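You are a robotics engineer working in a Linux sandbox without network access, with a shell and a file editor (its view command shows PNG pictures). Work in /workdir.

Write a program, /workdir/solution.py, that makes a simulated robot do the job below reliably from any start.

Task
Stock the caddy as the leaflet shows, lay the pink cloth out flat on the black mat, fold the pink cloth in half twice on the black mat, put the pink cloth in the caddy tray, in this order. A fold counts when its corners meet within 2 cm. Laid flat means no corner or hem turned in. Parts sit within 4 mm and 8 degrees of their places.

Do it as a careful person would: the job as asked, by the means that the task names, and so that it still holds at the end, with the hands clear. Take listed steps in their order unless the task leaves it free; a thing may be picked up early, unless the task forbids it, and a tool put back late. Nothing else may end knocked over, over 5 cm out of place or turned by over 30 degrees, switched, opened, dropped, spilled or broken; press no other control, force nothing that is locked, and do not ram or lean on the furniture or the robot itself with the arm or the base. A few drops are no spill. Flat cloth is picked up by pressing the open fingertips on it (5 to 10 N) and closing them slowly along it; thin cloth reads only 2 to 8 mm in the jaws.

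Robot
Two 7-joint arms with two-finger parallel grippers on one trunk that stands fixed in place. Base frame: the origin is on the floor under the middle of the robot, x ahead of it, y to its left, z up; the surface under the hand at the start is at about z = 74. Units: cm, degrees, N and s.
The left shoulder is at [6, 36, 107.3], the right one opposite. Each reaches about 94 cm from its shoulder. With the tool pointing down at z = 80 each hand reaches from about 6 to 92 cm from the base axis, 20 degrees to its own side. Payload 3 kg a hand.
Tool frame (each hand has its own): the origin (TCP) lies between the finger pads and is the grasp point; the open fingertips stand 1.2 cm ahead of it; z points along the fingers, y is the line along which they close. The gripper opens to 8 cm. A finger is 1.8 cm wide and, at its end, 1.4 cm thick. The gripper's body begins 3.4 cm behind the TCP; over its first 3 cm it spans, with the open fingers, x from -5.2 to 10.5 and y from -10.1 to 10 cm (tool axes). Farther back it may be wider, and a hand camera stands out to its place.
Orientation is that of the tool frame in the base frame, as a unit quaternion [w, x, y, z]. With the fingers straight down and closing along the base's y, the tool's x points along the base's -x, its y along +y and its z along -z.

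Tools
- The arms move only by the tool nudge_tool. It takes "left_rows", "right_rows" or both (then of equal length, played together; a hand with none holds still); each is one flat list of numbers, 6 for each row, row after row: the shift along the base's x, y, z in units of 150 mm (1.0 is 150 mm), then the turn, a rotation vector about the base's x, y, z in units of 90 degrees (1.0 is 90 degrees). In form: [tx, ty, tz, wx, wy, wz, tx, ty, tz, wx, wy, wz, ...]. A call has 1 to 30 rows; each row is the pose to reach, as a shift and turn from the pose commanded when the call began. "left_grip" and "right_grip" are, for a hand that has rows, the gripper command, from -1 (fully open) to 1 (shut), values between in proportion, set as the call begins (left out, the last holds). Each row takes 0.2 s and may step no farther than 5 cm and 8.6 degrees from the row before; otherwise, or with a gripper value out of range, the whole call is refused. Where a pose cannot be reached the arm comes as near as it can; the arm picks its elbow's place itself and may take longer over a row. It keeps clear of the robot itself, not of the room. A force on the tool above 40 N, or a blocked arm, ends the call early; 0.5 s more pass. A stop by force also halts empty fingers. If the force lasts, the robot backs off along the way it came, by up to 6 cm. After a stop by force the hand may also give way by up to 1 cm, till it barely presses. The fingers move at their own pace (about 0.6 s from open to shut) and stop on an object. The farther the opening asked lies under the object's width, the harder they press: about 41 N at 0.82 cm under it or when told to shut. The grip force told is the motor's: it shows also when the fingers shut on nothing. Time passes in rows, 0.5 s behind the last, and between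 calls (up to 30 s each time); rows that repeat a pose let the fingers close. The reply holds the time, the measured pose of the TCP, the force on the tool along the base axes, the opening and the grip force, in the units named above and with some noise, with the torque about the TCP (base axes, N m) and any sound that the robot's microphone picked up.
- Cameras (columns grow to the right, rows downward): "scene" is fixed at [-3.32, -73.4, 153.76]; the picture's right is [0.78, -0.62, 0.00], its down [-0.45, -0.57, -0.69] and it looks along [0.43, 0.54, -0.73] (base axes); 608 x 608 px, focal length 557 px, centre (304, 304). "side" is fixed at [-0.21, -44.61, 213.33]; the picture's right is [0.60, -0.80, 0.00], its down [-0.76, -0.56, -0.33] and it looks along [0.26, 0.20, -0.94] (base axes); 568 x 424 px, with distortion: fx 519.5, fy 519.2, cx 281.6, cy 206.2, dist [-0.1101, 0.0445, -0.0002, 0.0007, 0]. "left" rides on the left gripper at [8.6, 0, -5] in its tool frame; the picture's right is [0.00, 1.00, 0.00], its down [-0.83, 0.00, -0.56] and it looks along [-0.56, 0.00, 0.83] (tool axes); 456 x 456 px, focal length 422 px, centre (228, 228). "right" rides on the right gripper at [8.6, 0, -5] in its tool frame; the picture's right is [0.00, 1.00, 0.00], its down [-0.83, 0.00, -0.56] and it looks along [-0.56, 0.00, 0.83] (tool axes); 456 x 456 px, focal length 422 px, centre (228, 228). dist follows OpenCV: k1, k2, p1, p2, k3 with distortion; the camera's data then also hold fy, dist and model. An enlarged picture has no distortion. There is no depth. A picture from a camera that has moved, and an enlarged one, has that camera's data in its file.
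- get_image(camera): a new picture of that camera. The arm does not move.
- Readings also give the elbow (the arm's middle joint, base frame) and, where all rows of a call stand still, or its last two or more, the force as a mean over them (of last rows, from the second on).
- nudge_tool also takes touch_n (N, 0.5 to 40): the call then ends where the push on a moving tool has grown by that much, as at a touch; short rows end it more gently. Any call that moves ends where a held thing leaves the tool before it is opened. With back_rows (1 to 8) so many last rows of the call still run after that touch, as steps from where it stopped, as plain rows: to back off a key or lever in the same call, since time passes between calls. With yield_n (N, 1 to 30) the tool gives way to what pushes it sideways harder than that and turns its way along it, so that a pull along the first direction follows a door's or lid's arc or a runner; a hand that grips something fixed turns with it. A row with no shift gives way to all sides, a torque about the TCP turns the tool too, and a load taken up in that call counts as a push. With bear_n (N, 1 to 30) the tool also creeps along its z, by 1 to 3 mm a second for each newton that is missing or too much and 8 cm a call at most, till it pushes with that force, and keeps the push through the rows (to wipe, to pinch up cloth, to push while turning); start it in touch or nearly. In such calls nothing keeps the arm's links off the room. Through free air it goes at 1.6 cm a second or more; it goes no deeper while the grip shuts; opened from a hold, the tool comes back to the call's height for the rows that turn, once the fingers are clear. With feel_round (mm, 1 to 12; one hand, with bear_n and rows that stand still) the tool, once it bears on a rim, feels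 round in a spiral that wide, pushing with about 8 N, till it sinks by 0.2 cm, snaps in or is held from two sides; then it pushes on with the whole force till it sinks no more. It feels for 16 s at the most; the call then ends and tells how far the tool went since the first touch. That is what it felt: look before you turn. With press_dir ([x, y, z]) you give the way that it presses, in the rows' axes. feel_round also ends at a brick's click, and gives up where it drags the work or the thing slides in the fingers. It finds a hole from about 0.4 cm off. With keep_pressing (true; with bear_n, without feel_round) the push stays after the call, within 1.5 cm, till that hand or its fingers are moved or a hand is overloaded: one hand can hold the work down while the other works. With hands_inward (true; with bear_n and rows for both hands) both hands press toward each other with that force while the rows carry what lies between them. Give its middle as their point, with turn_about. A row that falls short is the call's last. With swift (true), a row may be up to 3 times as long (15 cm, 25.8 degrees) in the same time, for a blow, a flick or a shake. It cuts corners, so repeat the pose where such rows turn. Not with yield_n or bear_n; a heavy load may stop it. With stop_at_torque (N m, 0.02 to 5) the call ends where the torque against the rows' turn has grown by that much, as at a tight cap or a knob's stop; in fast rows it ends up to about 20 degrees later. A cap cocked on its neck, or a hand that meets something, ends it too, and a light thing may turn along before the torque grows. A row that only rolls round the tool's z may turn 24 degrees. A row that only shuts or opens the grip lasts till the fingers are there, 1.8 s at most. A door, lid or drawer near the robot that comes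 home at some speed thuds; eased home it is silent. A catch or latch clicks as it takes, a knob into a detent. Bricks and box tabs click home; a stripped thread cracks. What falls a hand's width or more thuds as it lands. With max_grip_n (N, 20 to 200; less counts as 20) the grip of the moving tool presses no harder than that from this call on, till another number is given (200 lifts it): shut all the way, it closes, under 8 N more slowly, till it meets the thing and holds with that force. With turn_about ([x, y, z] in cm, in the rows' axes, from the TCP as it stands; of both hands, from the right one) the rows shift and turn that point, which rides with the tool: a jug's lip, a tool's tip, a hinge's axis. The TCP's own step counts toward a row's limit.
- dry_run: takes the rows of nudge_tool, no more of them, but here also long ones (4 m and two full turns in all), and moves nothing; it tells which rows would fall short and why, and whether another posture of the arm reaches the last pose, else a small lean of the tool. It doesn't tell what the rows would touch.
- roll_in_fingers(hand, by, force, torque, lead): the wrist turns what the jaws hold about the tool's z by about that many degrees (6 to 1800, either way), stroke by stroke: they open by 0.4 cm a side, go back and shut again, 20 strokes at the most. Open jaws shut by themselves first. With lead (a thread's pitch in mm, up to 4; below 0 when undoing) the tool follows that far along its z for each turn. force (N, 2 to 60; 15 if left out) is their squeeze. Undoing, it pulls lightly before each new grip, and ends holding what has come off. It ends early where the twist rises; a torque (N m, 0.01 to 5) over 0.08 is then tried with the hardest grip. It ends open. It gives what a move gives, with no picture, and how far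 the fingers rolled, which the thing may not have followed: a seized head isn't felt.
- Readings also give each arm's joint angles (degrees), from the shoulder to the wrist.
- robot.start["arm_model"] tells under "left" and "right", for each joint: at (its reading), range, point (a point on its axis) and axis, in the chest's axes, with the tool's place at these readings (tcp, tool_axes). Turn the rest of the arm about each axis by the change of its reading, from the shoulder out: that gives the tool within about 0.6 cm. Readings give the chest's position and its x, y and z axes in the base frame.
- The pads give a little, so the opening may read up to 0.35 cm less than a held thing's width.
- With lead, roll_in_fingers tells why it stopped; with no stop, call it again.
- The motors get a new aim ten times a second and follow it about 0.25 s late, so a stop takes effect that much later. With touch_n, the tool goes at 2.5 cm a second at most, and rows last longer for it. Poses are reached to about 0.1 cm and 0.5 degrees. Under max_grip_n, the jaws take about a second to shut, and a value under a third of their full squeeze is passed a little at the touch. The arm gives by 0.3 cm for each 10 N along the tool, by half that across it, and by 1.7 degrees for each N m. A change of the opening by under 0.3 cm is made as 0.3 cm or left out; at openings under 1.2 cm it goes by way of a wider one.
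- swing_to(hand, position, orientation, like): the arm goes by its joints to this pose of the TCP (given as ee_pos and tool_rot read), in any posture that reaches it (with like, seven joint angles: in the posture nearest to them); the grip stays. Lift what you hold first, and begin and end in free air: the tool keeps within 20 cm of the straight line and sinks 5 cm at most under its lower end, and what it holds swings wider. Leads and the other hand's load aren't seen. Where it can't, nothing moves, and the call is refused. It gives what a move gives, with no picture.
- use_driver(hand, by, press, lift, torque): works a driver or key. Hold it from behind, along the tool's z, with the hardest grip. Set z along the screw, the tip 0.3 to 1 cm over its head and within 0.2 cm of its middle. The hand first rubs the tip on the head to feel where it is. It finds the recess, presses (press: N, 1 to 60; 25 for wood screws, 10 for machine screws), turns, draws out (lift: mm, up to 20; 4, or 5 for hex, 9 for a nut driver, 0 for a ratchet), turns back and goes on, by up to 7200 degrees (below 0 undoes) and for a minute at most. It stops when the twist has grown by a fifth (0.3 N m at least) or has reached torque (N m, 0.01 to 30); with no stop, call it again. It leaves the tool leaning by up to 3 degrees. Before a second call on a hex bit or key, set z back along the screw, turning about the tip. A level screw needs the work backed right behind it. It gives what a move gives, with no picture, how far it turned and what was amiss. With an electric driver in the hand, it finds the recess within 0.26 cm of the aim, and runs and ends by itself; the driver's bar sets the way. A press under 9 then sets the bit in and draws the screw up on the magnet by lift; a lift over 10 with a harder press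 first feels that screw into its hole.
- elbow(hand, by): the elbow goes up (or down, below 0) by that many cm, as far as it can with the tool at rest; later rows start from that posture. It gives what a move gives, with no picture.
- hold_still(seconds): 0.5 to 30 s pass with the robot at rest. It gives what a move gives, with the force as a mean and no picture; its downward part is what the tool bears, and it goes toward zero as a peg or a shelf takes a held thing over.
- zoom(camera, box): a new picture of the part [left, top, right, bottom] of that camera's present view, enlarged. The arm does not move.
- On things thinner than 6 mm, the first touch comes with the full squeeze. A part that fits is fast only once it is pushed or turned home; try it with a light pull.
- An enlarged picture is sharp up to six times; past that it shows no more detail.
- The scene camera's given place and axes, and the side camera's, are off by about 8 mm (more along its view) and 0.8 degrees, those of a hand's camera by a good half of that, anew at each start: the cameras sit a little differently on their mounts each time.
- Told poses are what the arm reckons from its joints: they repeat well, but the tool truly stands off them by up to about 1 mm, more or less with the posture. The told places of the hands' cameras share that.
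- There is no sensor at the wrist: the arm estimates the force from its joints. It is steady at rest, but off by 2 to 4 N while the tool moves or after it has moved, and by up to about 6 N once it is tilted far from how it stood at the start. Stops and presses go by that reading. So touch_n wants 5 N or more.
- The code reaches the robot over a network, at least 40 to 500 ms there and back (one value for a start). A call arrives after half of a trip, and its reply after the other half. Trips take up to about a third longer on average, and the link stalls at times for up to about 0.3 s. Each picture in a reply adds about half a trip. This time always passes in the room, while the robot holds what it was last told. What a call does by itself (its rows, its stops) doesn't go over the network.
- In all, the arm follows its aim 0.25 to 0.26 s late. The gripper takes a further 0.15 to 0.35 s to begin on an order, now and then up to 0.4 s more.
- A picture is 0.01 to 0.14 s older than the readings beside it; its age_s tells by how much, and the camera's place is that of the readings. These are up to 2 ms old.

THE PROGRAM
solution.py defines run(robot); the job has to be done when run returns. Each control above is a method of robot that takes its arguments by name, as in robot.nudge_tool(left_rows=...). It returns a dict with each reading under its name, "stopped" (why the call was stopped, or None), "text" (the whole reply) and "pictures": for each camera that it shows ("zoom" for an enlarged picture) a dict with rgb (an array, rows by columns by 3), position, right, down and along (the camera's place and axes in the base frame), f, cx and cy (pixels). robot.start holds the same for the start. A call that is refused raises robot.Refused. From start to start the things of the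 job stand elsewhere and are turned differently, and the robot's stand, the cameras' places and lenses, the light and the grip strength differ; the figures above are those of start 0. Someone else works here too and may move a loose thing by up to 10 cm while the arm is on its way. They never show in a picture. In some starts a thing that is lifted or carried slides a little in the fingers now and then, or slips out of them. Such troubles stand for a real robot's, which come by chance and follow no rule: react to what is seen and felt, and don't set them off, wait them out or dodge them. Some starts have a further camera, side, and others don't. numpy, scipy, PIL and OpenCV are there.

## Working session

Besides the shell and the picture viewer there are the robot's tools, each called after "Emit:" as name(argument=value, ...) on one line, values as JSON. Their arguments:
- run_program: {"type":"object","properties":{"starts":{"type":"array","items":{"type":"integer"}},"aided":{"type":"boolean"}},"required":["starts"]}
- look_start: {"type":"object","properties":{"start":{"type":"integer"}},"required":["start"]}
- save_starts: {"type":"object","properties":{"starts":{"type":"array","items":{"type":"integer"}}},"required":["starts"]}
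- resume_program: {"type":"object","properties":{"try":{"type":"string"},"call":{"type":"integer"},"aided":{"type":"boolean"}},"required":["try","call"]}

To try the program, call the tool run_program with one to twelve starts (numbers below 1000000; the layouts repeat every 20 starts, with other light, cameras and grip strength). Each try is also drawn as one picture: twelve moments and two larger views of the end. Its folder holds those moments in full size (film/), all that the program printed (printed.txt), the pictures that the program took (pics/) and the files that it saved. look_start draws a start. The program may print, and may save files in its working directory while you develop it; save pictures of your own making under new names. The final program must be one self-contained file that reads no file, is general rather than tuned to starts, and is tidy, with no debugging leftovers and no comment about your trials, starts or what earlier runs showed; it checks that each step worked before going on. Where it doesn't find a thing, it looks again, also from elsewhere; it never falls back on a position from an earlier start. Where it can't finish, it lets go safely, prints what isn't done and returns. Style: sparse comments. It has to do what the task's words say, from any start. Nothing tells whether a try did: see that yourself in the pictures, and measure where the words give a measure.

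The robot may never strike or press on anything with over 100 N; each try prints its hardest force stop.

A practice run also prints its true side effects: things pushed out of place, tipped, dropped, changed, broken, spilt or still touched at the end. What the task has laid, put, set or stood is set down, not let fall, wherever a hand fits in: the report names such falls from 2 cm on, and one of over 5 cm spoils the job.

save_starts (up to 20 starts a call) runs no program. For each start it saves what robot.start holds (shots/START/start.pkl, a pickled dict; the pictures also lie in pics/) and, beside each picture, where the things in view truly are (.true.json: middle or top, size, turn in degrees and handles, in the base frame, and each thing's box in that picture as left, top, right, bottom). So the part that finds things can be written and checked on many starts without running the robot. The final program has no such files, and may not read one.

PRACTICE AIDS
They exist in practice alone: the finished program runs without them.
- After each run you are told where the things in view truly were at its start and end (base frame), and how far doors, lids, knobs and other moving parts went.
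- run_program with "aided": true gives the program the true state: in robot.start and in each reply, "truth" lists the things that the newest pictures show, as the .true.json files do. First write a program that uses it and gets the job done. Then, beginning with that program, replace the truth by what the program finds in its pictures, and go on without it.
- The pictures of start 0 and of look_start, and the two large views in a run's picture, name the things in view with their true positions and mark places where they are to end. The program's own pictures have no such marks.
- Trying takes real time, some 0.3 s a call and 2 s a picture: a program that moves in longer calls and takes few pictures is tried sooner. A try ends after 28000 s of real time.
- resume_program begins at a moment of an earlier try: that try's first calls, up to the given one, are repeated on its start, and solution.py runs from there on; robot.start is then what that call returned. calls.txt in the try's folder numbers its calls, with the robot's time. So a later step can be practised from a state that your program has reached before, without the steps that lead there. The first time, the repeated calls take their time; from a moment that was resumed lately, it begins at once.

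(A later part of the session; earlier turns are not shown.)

View /workdir/v/m.png

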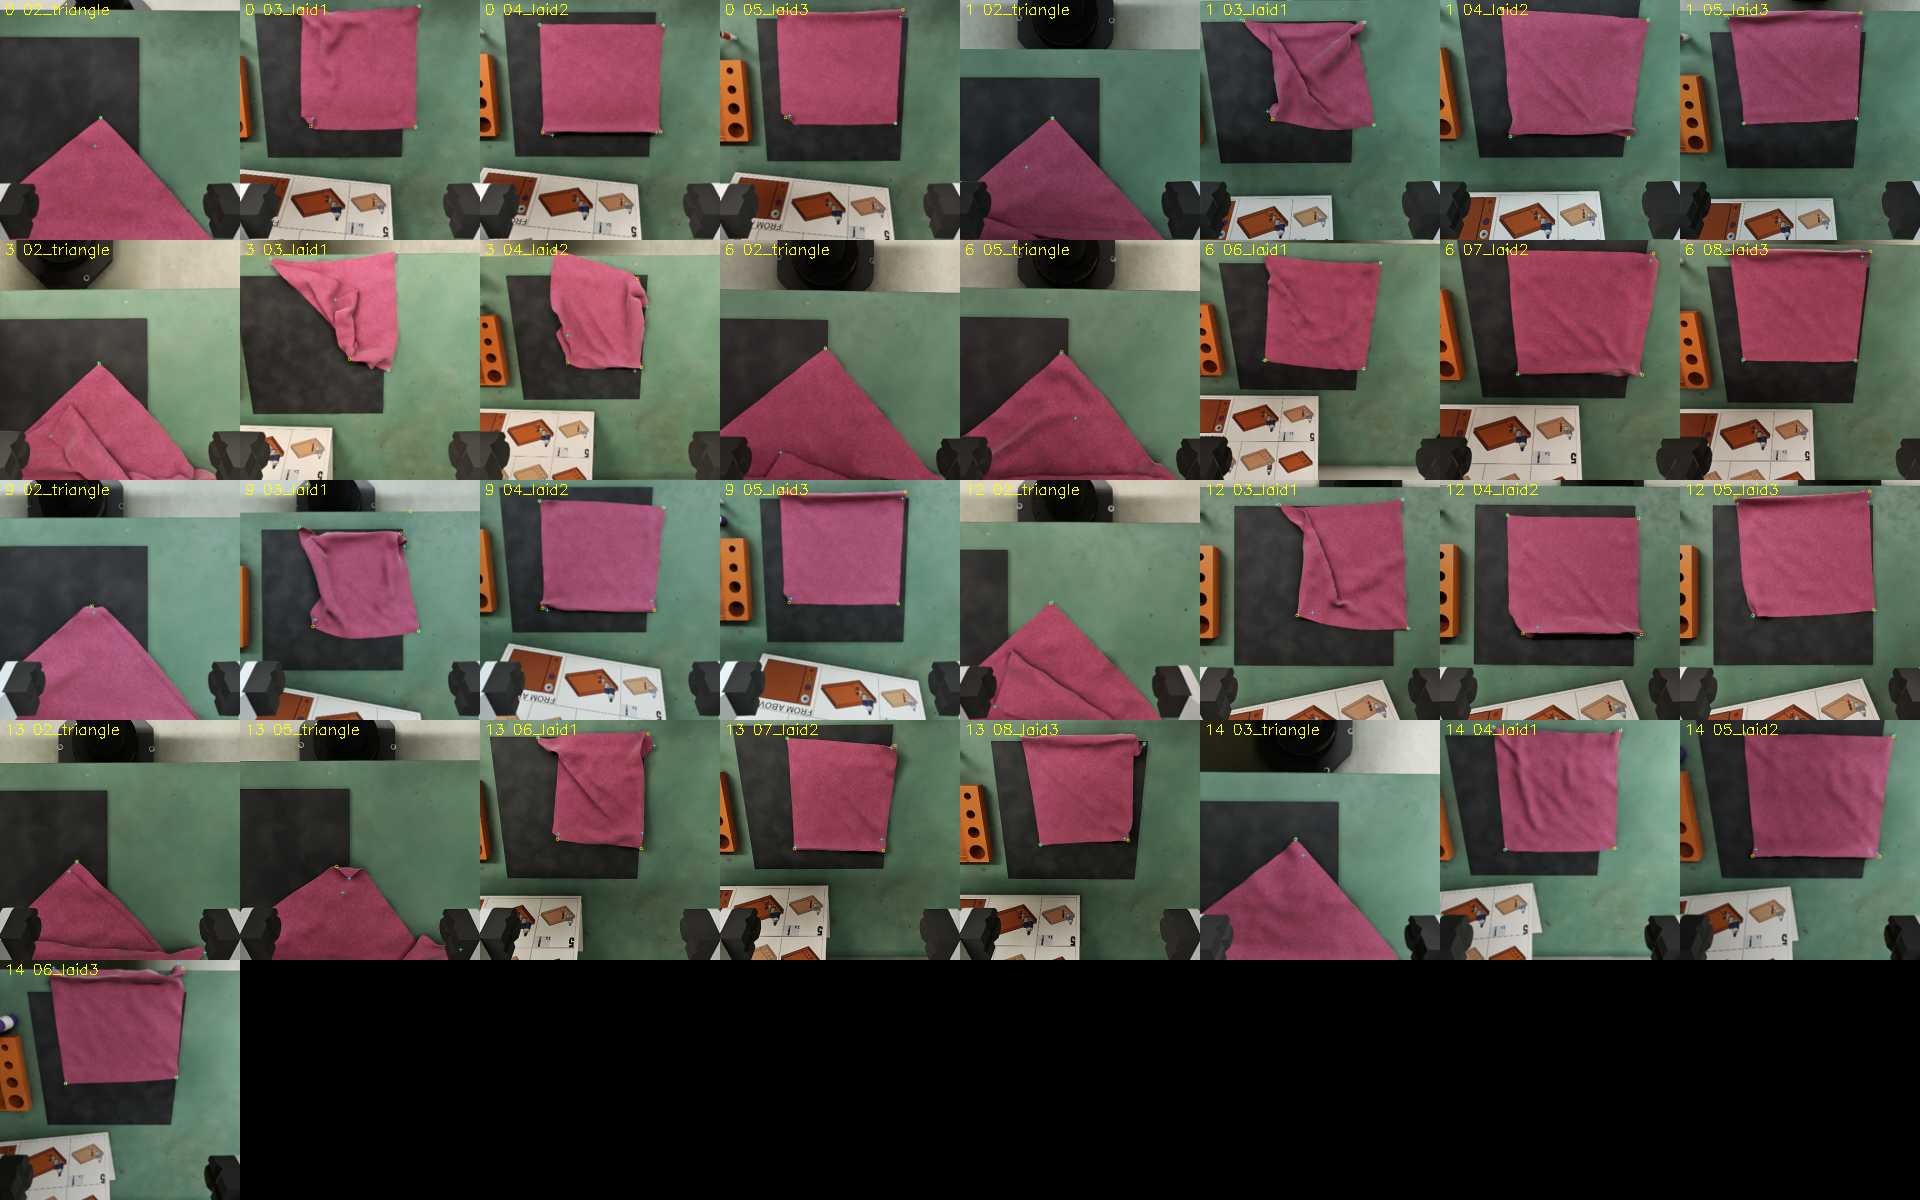

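```bash
cd /workdir && wc -l src2/*.py && cat src2/a_base.py src2/b_vision.py
```

```text
  188 src2/a_base.py
  261 src2/b_vision.py
   92 src2/c_bench.py
  128 src2/d_stock.py
   82 src2/e_shape.py
  150 src2/f_hands.py
   89 src2/g_spread.py
   80 src2/h_fold.py
   22 src2/t_air.py
   41 src2/t_data.py
   61 src2/t_dev.py
    7 src2/t_pile.py
   20 src2/t_run.py
   16 src2/t_stock.py
 1237 total
"""Stocks the caddy, lays the pink cloth flat, folds it twice and puts it in the tray. Units: cm, degrees, N."""
from collections import namedtuple

import cv2
import numpy as np
from scipy import ndimage, optimize
from scipy.spatial.transform import Rotation

LEFT, RIGHT = "left", "right"
HANDS = (LEFT, RIGHT)
SIDE = {LEFT: 1, RIGHT: -1}
OTHER = {LEFT: RIGHT, RIGHT: LEFT}
SHOULDER = {LEFT: np.array([6.0, 36.0, 107.3]), RIGHT: np.array([6.0, -36.0, 107.3])}
TOOL_DOWN = Rotation.from_quat([0, 1, 0, 0])
CAMERA_IN_TOOL = np.array([8.6, 0.0, -5.0])
CAMERA_TILT = 34.2
FINGERTIP = 1.2


class Failed(Exception):
    """A step did not work."""


def vec(*values):
    return np.array(values, float)


def norm(v):
    return float(np.linalg.norm(v))


def unit(v):
    return np.asarray(v, float) / max(norm(v), 1e-9)


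def heading(degrees):
    return vec(np.cos(np.radians(degrees)), np.sin(np.radians(degrees)))


def bearing(v):
    return float(np.degrees(np.arctan2(v[1], v[0])))


def wrap(angle, period=360.0):
    return (angle + period / 2) % period - period / 2


def cross(a, b):
    return a[..., 0] * b[..., 1] - a[..., 1] * b[..., 0]


def pose(xy, z, yaw=0.0, pitch=0.0, roll=0.0):
    """Fingers down at yaw, pitch, roll 0; pitch tips them toward the heading, away from the hand camera."""
    return vec(xy[0], xy[1], z, yaw, pitch, roll)


def attitude(p):
    return Rotation.from_euler("ZYX", [p[3], -p[4], p[5]], degrees=True) * TOOL_DOWN


def stretch_of(hand, p):
    """How far the wrist is from the shoulder in this pose."""
    fingers = attitude(p).apply([0, 0, 1])
    flange = p[:3] - 20.7 * fingers - SHOULDER[hand]
    axial = flange @ fingers
    return float(np.hypot(axial, norm(flange - axial * fingers) - 8.8))


def leaned(hand, p, most=30, sideways=True):
    """The pose, with the fingers tipped away from the shoulder or toward it as far as the arm's reach asks for."""
    outward = heading(bearing(p[:2] - SHOULDER[hand][:2]) - p[3]) * (1 if stretch_of(hand, p) > 45 else -1)
    outward = outward if sideways else vec(np.sign(outward[0]), 0)
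    for lean in range(0, most + 1, 2):
        tipped = p + vec(0, 0, 0, 0, *outward * lean)
        if 25 < stretch_of(hand, tipped) < 69.5:
            break
    return tipped


def usable_yaw(hand, xy, yaw):
    """The same heading as a yaw that the last joint can take at this place, or None."""
    outward = bearing(np.asarray(xy) - SHOULDER[hand][:2])
    turn = wrap(SIDE[hand] * (yaw - outward) + 45) - 45
    return outward + SIDE[hand] * turn if -185 < turn < 95 else None


def look_pose(hand, xy, z, distance, yaw=0.0, off_centre=8):
    """A pose whose camera looks at (xy, z) from this distance, as steeply as the arm's reach allows."""
    outward = bearing(xy - SHOULDER[hand][:2])
    for tilt in range(0, 56, 4):
        for turn in (yaw,) if tilt <= off_centre else (yaw, outward):
            back = np.radians(max(0, tilt - off_centre))
            p = pose(xy - heading(turn) * distance * np.sin(back), z + distance * np.cos(back), turn, tilt - CAMERA_TILT)
            p[:3] -= attitude(p).apply(CAMERA_IN_TOOL)
            if stretch_of(hand, p) < 68.5:
                return p
    return p


def shifted(p, dx=0.0, dy=0.0, dz=0.0):
    return p + vec(dx, dy, dz, 0, 0, 0)


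def at_height(p, z):
    return shifted(p, dz=z - p[2])


class Arms:
    """Moves the hands along straight paths through absolute poses."""

    def __init__(self, robot):
        self.robot = robot
        self.reading = robot.start
        self.aim = {h: self.measured(h, 0.0) for h in HANDS}

    def measured(self, hand, near_yaw=None):
        w, x, y, z = self.reading[hand + "_tool_rot"]
        yaw, pitch, roll = (Rotation.from_quat([x, y, z, w]) * TOOL_DOWN.inv()).as_euler("ZYX", degrees=True)
        near_yaw = self.aim[hand][3] if near_yaw is None else near_yaw
        return vec(*self.reading[hand + "_ee_pos"], near_yaw + wrap(yaw - near_yaw), -pitch, roll)

    def width(self, hand):
        return self.reading[hand + "_width"]

    def force(self, hand):
        return vec(*self.reading[hand + "_contact_force"])

    def _samples(self, paths, step, turn):
        rows = {h: [] for h in paths}
        last = {h: self.aim[h] for h in paths}
        for goals in zip(*paths.values()):
            goals = dict(zip(paths, goals))
            n = max(max(norm((goals[h] - last[h])[:3]) / step, norm((goals[h] - last[h])[3:]) / turn) for h in paths)
            n = max(1, int(np.ceil(n - 1e-6)))
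            for h in paths:
                rows[h] += [last[h] + (goals[h] - last[h]) * k / n for k in range(1, n + 1)]
            last = goals
        return rows

    def _rows(self, hand, poses):
        start = self.aim[hand]
        turns = [(attitude(p) * attitude(start).inv()).as_rotvec(degrees=True) for p in poses]
        return [float(v) for p, w in zip(poses, turns) for v in (*(p - start)[:3] / 15, *w / 90)]

    def follow(self, paths, step=4.5, turn=7.5, opening=None, **options):
        """Plays one list of poses per hand together. Returns why it stopped, or None."""
        rows = self._samples(paths, step, turn)
        total, done = len(next(iter(rows.values()))), 0
        while done < total:
            count = min(30, total - done, int(165 / turn))
            call = dict(options)
            for h in paths:
                call[h + "_rows"] = self._rows(h, rows[h][done:done + count])
                if opening is not None:
                    call[h + "_grip"] = float(np.clip(1 - opening / 4, -1, 1))
            self.reading = self.robot.nudge_tool(**call)
            done += count
            stopped = self.reading["stopped"]
            for h in paths:
                self.aim[h] = rows[h][done - 1]
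                now = self.measured(h)
                off = max(norm((now - self.aim[h])[:3]), norm((now - self.aim[h])[3:]) / 5)
                if stopped or off > 0.4 or "bear_n" in options:
                    self.aim[h] = now
                if off > 1.5 and not stopped and "bear_n" not in options:
                    stopped = "out of reach"
            if stopped:
                return stopped
        return None

    def move(self, hand, *poses, **options):
        return self.follow({hand: poses}, **options)

    def set_opening(self, hands, opening, rows=1, **options):
        return self.follow({h: [self.aim[h]] * rows for h in hands}, opening=opening, **options)

    def wait(self, seconds):
        self.reading = self.robot.hold_still(seconds=seconds)

    def picture(self, camera):
        return self.robot.get_image(camera=camera)["pictures"][camera]

    def settle(self, hand):
        """Takes out what the hand stands off its aim, in free air."""
        goal = self.aim[hand]
        if norm((self.measured(hand) - goal)[:2]) > 0.06:
            self.aim[hand] = self.measured(hand)
            self.move(hand, shifted(goal, dz=0.4), goal)


# ---------------------------------------------------------------- pictures

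TABLE = 74.0
MAT_TOP = TABLE + 0.3
DECK = TABLE + 3.3


class View:
    """A picture of a hand camera. mount is the camera's shift and turn from its told place, in its own axes."""

    def __init__(self, picture, mount, opening=8.0):
        self.rgb = np.asarray(picture["rgb"], np.float32)[..., :3]
        self.smooth = cv2.GaussianBlur(self.rgb, (0, 0), 0.8)
        self.hsv = cv2.cvtColor(self.smooth, cv2.COLOR_RGB2HSV)
        self.f = picture["f"]
        self.centre = vec(picture["cx"], picture["cy"]) - 0.5
        self.told_place = vec(*picture["position"])
        self.told_axes = np.array([picture["right"], picture["down"], picture["along"]], float).T
        self.remount(mount)
        rows, cols = np.indices(self.rgb.shape[:2])
        across, down = np.abs(cols - self.centre[0]) / self.f, (rows - self.centre[1]) / self.f
        self.clear = (down < 0.27) | (across < (opening / 2 - 0.4) / 11)

    def remount(self, mount):
        self.place = self.told_place + self.told_axes @ mount[:3]
        self.axes = self.told_axes @ Rotation.from_rotvec(mount[3:], degrees=True).as_matrix()

    def project(self, xy, z):
        xy = np.asarray(xy, float)
        points = np.concatenate([xy, np.broadcast_to(z, xy.shape[:-1])[..., None]], -1)
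        local = (points - self.place) @ self.axes
        return self.centre + self.f * local[..., :2] / np.maximum(local[..., 2:], 1e-3)

    def ground(self, pixels, z):
        flat = (np.asarray(pixels, float) - self.centre) / self.f
        rays = np.concatenate([flat, np.ones_like(flat[..., :1])], -1) @ self.axes.T
        return self.place[:2] + rays[..., :2] * ((z - self.place[2]) / np.minimum(rays[..., 2], -1e-3))[..., None]

    def sample(self, image, xy, z):
        """The image's values at points of the level z (xy: rows by columns by 2); 0 outside the picture."""
        return cv2.remap(image.astype(np.float32), self.project(xy, z).astype(np.float32), None, cv2.INTER_LINEAR)

    def sees(self, xy, z):
        return self.sample(self.clear, xy, z) > 0.99

    def hue_mask(self, low, high, saturation):
        hue, sat, value = cv2.split(self.hsv)
        return ((hue - low) % 360 <= (high - low) % 360) & (sat > saturation) & (value > 20) & self.clear

    def table_mask(self):
        return self.hue_mask(72, 190, 0.1)

    def dark_mask(self):
        rgb, table = self.smooth, self.table_mask()
        level = np.median(rgb[table][:, 1]) if table.sum() > 500 else 140.0
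        spread = rgb.max(2) - rgb.min(2)
        return (rgb[..., 1] < 0.68 * level) & (spread < 0.24 * rgb.max(2) + 2) & self.clear


class Plan:
    """A grid over a part of a level plane; rows run along x and columns along y."""

    def __init__(self, centre, half, cell):
        self.cell = cell
        self.origin = np.asarray(centre, float) - half
        steps = np.arange(int(2 * half / cell) + 1) * cell
        self.xy = self.origin + np.stack(np.meshgrid(steps, steps, indexing="ij"), -1)

    def outlines(self, mask):
        """The outlines of the mask's pieces, largest first, counter-clockwise."""
        found, _ = cv2.findContours(mask.astype(np.uint8), cv2.RETR_EXTERNAL, cv2.CHAIN_APPROX_NONE)
        found = [self.origin + c[:, 0, ::-1] * self.cell for c in sorted(found, key=cv2.contourArea, reverse=True)]
        return [c if signed_area(c) > 0 else c[::-1] for c in found if len(c) > 8]

    def disc(self, radius):
        n = 2 * int(round(radius / self.cell)) + 1
        return cv2.getStructuringElement(cv2.MORPH_ELLIPSE, (n, n))

    def opened(self, mask, radius):
        return cv2.morphologyEx(mask.astype(np.uint8), cv2.MORPH_OPEN, self.disc(radius)) > 0

    def closed(self, mask, radius):
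        return cv2.morphologyEx(mask.astype(np.uint8), cv2.MORPH_CLOSE, self.disc(radius)) > 0

    def at(self, image, xy):
        index = np.clip(np.round((np.asarray(xy) - self.origin) / self.cell).astype(int), 0, len(image) - 1)
        return image[index[..., 0], index[..., 1]]


def signed_area(outline):
    return float(cross(outline, np.roll(outline, -1, 0)).sum() / 2)


class Box:
    """A rectangle on the table. Its u axis is the one nearest to the base's x."""

    def __init__(self, centre, yaw, size):
        quarter = round(yaw / 90)
        self.centre = np.asarray(centre, float)
        self.yaw = yaw - 90 * quarter
        self.size = np.asarray(size, float)[::-1 if quarter % 2 else 1]
        self.u, self.v = heading(self.yaw), heading(self.yaw + 90)

    @classmethod
    def around(cls, points):
        centre, size, yaw = cv2.minAreaRect(np.asarray(points, np.float32))
        return cls(centre, yaw, size)

    def point(self, u, v):
        return self.centre + np.multiply.outer(u, self.u) + np.multiply.outer(v, self.v)

    def local(self, xy):
        return (np.asarray(xy) - self.centre) @ np.array([self.u, self.v]).T

    def sides(self):
        """The outward normal, distance from the middle and half length of each side."""
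        a, b = self.size / 2
        return [(self.u, a, b), (self.v, b, a), (-self.u, a, b), (-self.v, b, a)]


def find_mat(views):
    """The box round the largest dark patch that the table surrounds, and whether all of it was in view."""
    plan = Plan((60, 0), 75, 0.4)
    dark = sum(v.sample(v.dark_mask(), plan.xy, MAT_TOP) for v in views)
    table = sum(v.sample(v.table_mask(), plan.xy, MAT_TOP) for v in views)
    seen = sum(v.sees(plan.xy, MAT_TOP).astype(int) for v in views)
    best, best_score = (None, False), 0
    for outline in plan.outlines(plan.opened(plan.closed(dark > 0.45 * np.maximum(seen, 1), 0.4), 2.0))[:6]:
        box = Box.around(outline)
        rims = [box.centre + n * (d + 1.8) + np.outer(np.linspace(-h, h, 20), (-n[1], n[0])) for n, d, h in box.sides()]
        framed = [np.mean(plan.at(table, rim) > 0.5) for rim in rims]
        score = signed_area(outline) * np.mean(framed) ** 2
        if box.size.max() < 48 and score > max(best_score, 30):
            best, best_score = (box, min(framed) > 0.3 and box.size.min() > 0.9 * box.size.max()), score
    return best


def mat_edge_pixels(view, mat, window):
    """For each side of the mat, the pixels at which its edge shows against the table."""
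    across = np.arange(-window - 0.6, window + 0.6, 0.04)
    dark, table = view.dark_mask(), view.table_mask()
    found = []
    for normal, distance, half in mat.sides():
        along = np.arange(-half + 2, half - 2, 0.8)
        xy = mat.centre + np.outer(along, (-normal[1], normal[0]))[:, None] + np.outer(distance + across, normal)
        green = view.sample(view.rgb[..., 1], xy, MAT_TOP)
        inside, outside = view.sample(dark, xy, MAT_TOP), view.sample(table, xy, MAT_TOP)
        slope = ndimage.gaussian_filter1d(green, 2.5, axis=1, order=1)
        fit = (np.roll(inside, 12, 1) > 0.9) & (np.roll(outside, -12, 1) > 0.9)
        slope = np.where(fit, slope, 0)[:, 14:-14]
        peak = slope.argmax(1)
        good = slope.max(1) > 1.5
        found.append(view.project(xy[np.arange(len(xy)), peak + 14][good], MAT_TOP))
    return found


def calibrate(views, mat, mounts):
    """Fits the hand cameras' mounts and the mat's place so that all views agree on the mat's edges."""
    def unpack(x):
        return Box(x[12:14], x[14], x[15:17]), {LEFT: x[:6], RIGHT: x[6:12]}

    def residuals(x):
        box, trial = unpack(x)
        errors = [x[:12] / 0.45]
        for (hand, view), sides in zip(views, edges):
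            view.remount(trial[hand])
            for (normal, distance, _), pixels in zip(box.sides(), sides):
                flank_shows = (view.place[:2] - box.centre) @ normal > distance
                xy = view.ground(pixels, TABLE if flank_shows else MAT_TOP)
                errors.append(((xy - box.centre) @ normal - distance) / 0.15)
        return np.concatenate(errors)

    x = np.concatenate([mounts[LEFT], mounts[RIGHT], mat.centre, [mat.yaw], mat.size])
    for window in (2.2, 0.6):
        mat, mounts = unpack(x)
        for hand, view in views:
            view.remount(mounts[hand])
        edges = [mat_edge_pixels(view, mat, window) for _, view in views]
        x = optimize.least_squares(residuals, x, loss="soft_l1", f_scale=1.0).x
    errors = np.abs(residuals(x)[12:]) * 0.15
    return (*unpack(x), float(np.median(errors)) if len(errors) > 150 else np.inf)


def find_caddy(view):
    """The box round the caddy and whether all of it is in view."""
    plan = Plan(view.ground(view.centre, DECK), 45, 0.2)
    orange = view.sample(view.hue_mask(8, 42, 0.5), plan.xy, DECK) > 0.5
    inner = cv2.erode(view.sees(plan.xy, DECK).astype(np.uint8), plan.disc(0.6))
    for outline in plan.outlines(plan.opened(plan.closed(orange, 0.6), 1.6))[:1]:
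        if signed_area(outline) > 60:
            return Box.around(outline), plan.at(inner, outline).mean() > 0.97
    return None, False


def find_hole(view, near, radius, search):
    """The middle of the hole of this radius in the caddy's deck within search of near, or None."""
    plan = Plan(near, search + radius + 1, 0.08)
    light = np.log(view.sample(view.smooth[..., :2].sum(2), plan.xy, DECK) + 20)
    deck = view.sample(view.hue_mask(8, 46, 0.4), plan.xy, DECK)
    spokes = np.array([heading(a) for a in np.arange(0, 360, 10)])
    score = np.zeros_like(light)
    for spoke in spokes:
        inner, outer = (tuple(-np.round(spoke * (radius + d) / plan.cell).astype(int)) for d in (-0.16, 0.16))
        step = np.roll(light, outer, (0, 1)) - np.roll(light, inner, (0, 1))
        score += np.clip(step / 0.25, -1, 1) * np.roll(deck, outer, (0, 1)) / len(spokes)
    score[np.linalg.norm(plan.xy - near, axis=2) > search] = 0
    if score.max() < 0.65:
        return None
    centre = plan.xy.reshape(-1, 2)[score.argmax()]
    xy = centre + spokes[:, None] * (radius + np.arange(-0.45, 0.45, 0.02))[:, None]
    slope = ndimage.gaussian_filter1d(view.sample(view.rgb[..., :2].sum(2), xy, DECK), 2.5, axis=1, order=1)[:, 8:-8]
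    rim = xy[np.arange(len(xy)), slope.argmax(1) + 8]
    fit = optimize.least_squares(lambda c: np.linalg.norm(rim - c[:2], axis=1) - c[2], [*centre, radius],
                                 loss="cauchy", f_scale=0.03).x
    return fit[:2] if abs(fit[2] - radius) < 0.12 else None


# cap: heights and radii of the coloured top; grip: the TCP's height over the part's foot; hole: its hole's radius
Part = namedtuple("Part", "name hue saturation cap diameter height grip hole")
PARTS = (
    Part("spray bottle", (200, 242), 0.3, ((10.1, 0.72), (11.5, 0.72)), 3.8, 11.5, 8.4, 2.0),
    Part("glue stick", (246, 305), 0.2, ((5.8, 1.35), (9.2, 1.35)), 2.7, 9.2, 8.5, 1.45),
    Part("oil dropper", (33, 66), 0.42, ((5.2, 0.95), (6.2, 0.95), (8.8, 0.3)), 1.9, 8.8, 6.1, 1.05),
    Part("tube of needles", (345, 15), 0.42, ((3.4, 0.7), (8.6, 0.75)), 1.5, 8.6, 7.0, 0.8),
)


def part_mask(view, part):
    low, high = part.hue
    orange = view.hue_mask(12, 40, 0.6)
    if 30 < low < 60 and orange.sum() > 4000:
        low = max(low, np.median(view.hsv[orange][:, 0]) + 8)
    return view.hue_mask(low, high, part.saturation)


def find_part(view, part, foot=TABLE):
    """Places where the part may stand, best first, each with how well a patch of its colour matches its cap."""
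    level = foot + np.mean([z for z, _ in part.cap])
    scale = view.f / norm(view.place - vec(*view.ground(view.centre, level), level))
    gap = cv2.getStructuringElement(cv2.MORPH_ELLIPSE, (2 * int(0.2 * scale) + 1,) * 2)
    mask = cv2.morphologyEx(part_mask(view, part).astype(np.uint8), cv2.MORPH_CLOSE, gap)
    mask = cv2.morphologyEx(mask, cv2.MORPH_OPEN, gap)
    _, labels, stats, centroids = cv2.connectedComponentsWithStats(mask)
    ring = np.array([heading(a) for a in range(0, 360, 15)])
    places = []
    for k in np.argsort(-stats[1:, cv2.CC_STAT_AREA])[:8] + 1:
        area = stats[k, cv2.CC_STAT_AREA]
        target = xy = view.ground(centroids[k], level)
        if area < 20 or norm(xy - view.place[:2]) > 70:
            continue
        for _ in range(3):
            cap = np.concatenate([view.project(xy + r * ring, foot + z) for z, r in part.cap])
            hull = cv2.convexHull(cap.astype(np.float32))
            m = cv2.moments(hull)
            xy = xy + target - view.ground(vec(m["m10"], m["m01"]) / m["m00"], level)
        model = cv2.fillConvexPoly(np.zeros_like(mask), np.round(hull * 16).astype(np.int32), 1, shift=4) > 0
        common = (model & (labels == k)).sum()
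        places.append((xy, common / (max(model.sum(), m["m00"]) + area - common)))
    return sorted((p for p in places if p[1] > 0.12), key=lambda p: -p[1])
```

```bash
cd /workdir && cat src2/c_bench.py src2/d_stock.py
```

```text
# ---------------------------------------------------------------- the bench

CLEAR = TABLE + 17


class Bench:
    """Finds the mat and the caddy, and learns how the hand cameras sit."""

    def __init__(self, robot):
        self.arms = Arms(robot)
        self.mounts = {h: np.zeros(6) for h in HANDS}
        self.mat = self.caddy = None

    def view(self, hand):
        return View(self.arms.picture(hand), self.mounts[hand], self.arms.width(hand))

    def travel(self, goals, height=CLEAR, **options):
        """Takes the hands to their goals by way of a safe height."""
        paths = {}
        for hand, goal in goals.items():
            start = self.arms.aim[hand]
            paths[hand] = [at_height(start, max(start[2], height)), at_height(goal, max(goal[2], height)), goal]
        keep = [k for k in range(3) if k == 1 or any(norm(p[k] - (p[1] if k else self.arms.aim[h])) > 0.01
                                                     for h, p in paths.items())]
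        return self.arms.follow({h: [p[k] for k in keep] for h, p in paths.items()}, **options)

    def look(self, hand, xy, z, distance, **options):
        self.travel({hand: look_pose(hand, xy, z, distance, **options)}, opening=8)
        return self.view(hand)

    def rest_pose(self, hand):
        return pose((42, 46 * SIDE[hand]), 110)

    def rest(self, *hands):
        self.travel({h: self.rest_pose(h) for h in hands})

    def survey(self):
        self.arms.follow({h: [at_height(self.arms.aim[h], 112), pose((46, y), 122, 0, -22)]
                          for h, y in ((LEFT, 14), (RIGHT, -28))}, opening=8)
        views = [(h, self.view(h)) for h in HANDS]
        mat, whole = find_mat([v for _, v in views])
        for spot in (vec(65, 0), vec(55, 30), vec(55, -40), vec(75, 20), vec(75, -20)):
            if whole:
                break
            spot = spot if mat is None else (mat.centre * 3 + spot) / 4
            hand = LEFT if spot[1] > 0 else RIGHT
            self.rest(OTHER[hand])
            views.append((hand, self.look(hand, spot, TABLE, 58)))
            mat, whole = find_mat([v for _, v in views])
        if not whole:
            raise Failed("the black mat was not found")
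        self.mat = mat
        for spread in (0, 3):
            views += self.corner_views(spread)
            self.mat, self.mounts, error = calibrate(views, mat, self.mounts)
            if error < 0.08:
                return
        raise Failed("the hand cameras could not be lined up with the mat")

    def corner_views(self, spread):
        """Both hands look at the mat's near corners from several sides and heights."""
        views = []
        for yaw, distance, pitch in ((-60, 32, None), (-60, 0, 0), (0, 22, None), (60, 0, 0), (60, 32, None), (0, 46, None)):
            goals = {}
            for hand in HANDS:
                corner = self.mat.point(-self.mat.size[0] / 2, SIDE[hand] * self.mat.size[1] / 2)
                spot = corner + vec(5 + spread, SIDE[hand])
                if pitch is None:
                    goals[hand] = look_pose(hand, spot, TABLE, max(distance, 28), yaw)
                else:
                    goals[hand] = pose(spot - 6 * heading(yaw) + vec(3, 0), CLEAR + 2, yaw, pitch)
            if goals[LEFT][1] - goals[RIGHT][1] > 30:
                self.travel(goals)
                views += [(h, self.view(h)) for h in HANDS]
        return views

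    def locate_caddy(self):
        self.rest(LEFT)
        guess = self.mat.point(0, -self.mat.size[1]) if self.caddy is None else self.caddy.centre
        for offset in ((-6, 0), (0, -15), (10, 10), (-15, 15)):
            view = self.look(RIGHT, guess + offset, TABLE, 54)
            box, whole = find_caddy(view)
            if whole:
                self.caddy = box
                return view
            guess = guess if box is None else box.centre
        raise Failed("the caddy was not found")

    def in_caddy(self, xy, margin=0.0):
        return bool((np.abs(self.caddy.local(xy)) < self.caddy.size / 2 + margin).all())


# ---------------------------------------------------------------- stocking the caddy

HOLE_FLOOR = TABLE + 0.7


class Stocker:
    """Stands each part in the hole of its size, in the leaflet's order, with the right hand."""

    def __init__(self, bench):
        self.bench, self.arms = bench, bench.arms
        self.places, self.holes = {}, {}

    def run(self):
        self.overview()
        for part in PARTS:
            for _ in range(6):
                try:
                    self.stock(part)
                    break
                except Failed as trouble:
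                    print(f"{part.name}: {trouble}; trying again")
                    self.arms.set_opening([RIGHT], min(8, part.diameter + 2), rows=2)
                    self.overview()
            else:
                raise Failed(f"the {part.name} is not in the caddy")

    def overview(self):
        view = self.bench.locate_caddy()
        for part in PARTS:
            hole = find_hole(view, self.bench.caddy.centre, part.hole, 15)
            if hole is not None:
                self.holes[part] = hole
            places = self.loose(view, part)
            if places:
                self.places[part] = places[0]
        self.last_overview = view

    def loose(self, view, part):
        return [xy for xy, _ in find_part(view, part) if not self.bench.in_caddy(xy)]

    def look_down(self, xy, z, yaw=0.0):
        return self.bench.look(RIGHT, xy, z, 23, yaw=yaw, off_centre=20)

    def stock(self, part):
        if part not in self.holes:
            raise Failed("its hole was not seen")
        view = self.look_down(self.holes[part], DECK + 2)
        if self.seated(view, part):
            return
        hole = find_hole(view, self.holes[part], part.hole, 2.0)
        if hole is None:
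            raise Failed("its hole is not where it was")
        self.holes[part] = hole
        self.pick(part, *self.locate(part))
        self.insert(part)
        if not self.seated(self.look_down(hole, DECK + 2), part):
            raise Failed("it does not stand in its hole")
        self.places[part] = hole

    def seated(self, view, part):
        return any(match > 0.5 and norm(xy - self.holes[part]) < 0.7 for xy, match in find_part(view, part, HOLE_FLOOR))

    def candidates(self, part):
        yield from self.loose(self.last_overview, part)[:3]
        for u, v in ((-16, 0), (-12, -22), (-12, 22), (5, -24), (8, 20)):
            yield from self.loose(self.bench.look(RIGHT, self.bench.caddy.point(u, v), TABLE, 44), part)[:2]

    def locate(self, part):
        """Where the part stands, seen from straight above, and the yaw to take it with."""
        for xy in self.candidates(part):
            for _ in range(3):
                yaw = self.grasp_yaw(part, xy)
                view = self.look_down(xy, TABLE + part.height - 2, yaw)
                found = [(p, match) for p, match in find_part(view, part) if match > 0.3 and not self.bench.in_caddy(p)]
                if not found:
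                    break
                xy, match = found[0]
                if norm(xy - view.place[:2]) < 1.2:
                    if match > 0.62:
                        return xy, yaw
                    break
        raise Failed("it was not found standing")

    def neighbours(self, part):
        return [(xy, other) for other, xy in self.places.items() if other != part]

    def grasp_yaw(self, part, xy):
        """The yaw nearest to straight ahead at which the fingers keep clear of the other parts."""
        def room(yaw):
            tips = [xy + side * (part.diameter / 2 + d) * heading(yaw + 90) for side in (-1, 1) for d in (1.5, 3)]
            return min([2.2] + [norm(t - q) - other.diameter / 2 for t in tips for q, other in self.neighbours(part)])
        return max(range(-45, 135, 15), key=lambda yaw: room(yaw) - abs(yaw) / 300)

    def pick(self, part, xy, yaw):
        grasp = pose(xy, TABLE + part.grip, yaw)
        self.bench.travel({RIGHT: at_height(grasp, TABLE + 15)}, height=TABLE + 15, opening=part.diameter + 2)
        if not any(norm(p - xy) < 1.1 for p, _ in find_part(self.bench.view(RIGHT), part)):
            raise Failed("it has been moved")
        self.arms.settle(RIGHT)
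        if self.arms.move(RIGHT, grasp, step=1.0, touch_n=6):
            raise Failed("the fingers met something on the way down")
        self.arms.set_opening([RIGHT], 0, rows=3)
        if abs(self.arms.width(RIGHT) - part.diameter) > 0.5:
            raise Failed(f"the jaws closed to {self.arms.width(RIGHT)} cm")

    def check_hold(self, part):
        if self.arms.width(RIGHT) < part.diameter - 0.6:
            raise Failed("it slipped out of the fingers")

    def insert(self, part):
        start, hole = self.arms.aim[RIGHT], self.holes[part]
        way = np.linspace(start[:2], hole, 30)
        tops = [HOLE_FLOOR + other.height for q, other in self.neighbours(part)
                if np.linalg.norm(way - q, axis=1).min() < 5.5]
        height = max(tops + [DECK]) + 1.5 + part.grip
        self.bench.travel({RIGHT: pose(hole, DECK + 0.7 + part.grip, self.bench.caddy.yaw)}, height=height, step=3)
        self.check_hold(part)
        self.arms.settle(RIGHT)
        bottom = HOLE_FLOOR + part.grip
        self.arms.move(RIGHT, at_height(self.arms.aim[RIGHT], bottom - 0.5), step=0.3, touch_n=6)
        for radius in (4, 8):
            if self.arms.aim[RIGHT][2] < bottom + 1.2:
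                break
            self.arms.move(RIGHT, self.arms.aim[RIGHT], bear_n=10, feel_round=radius)
            self.check_hold(part)
        self.arms.set_opening([RIGHT], part.diameter + 1.2, rows=2)
```

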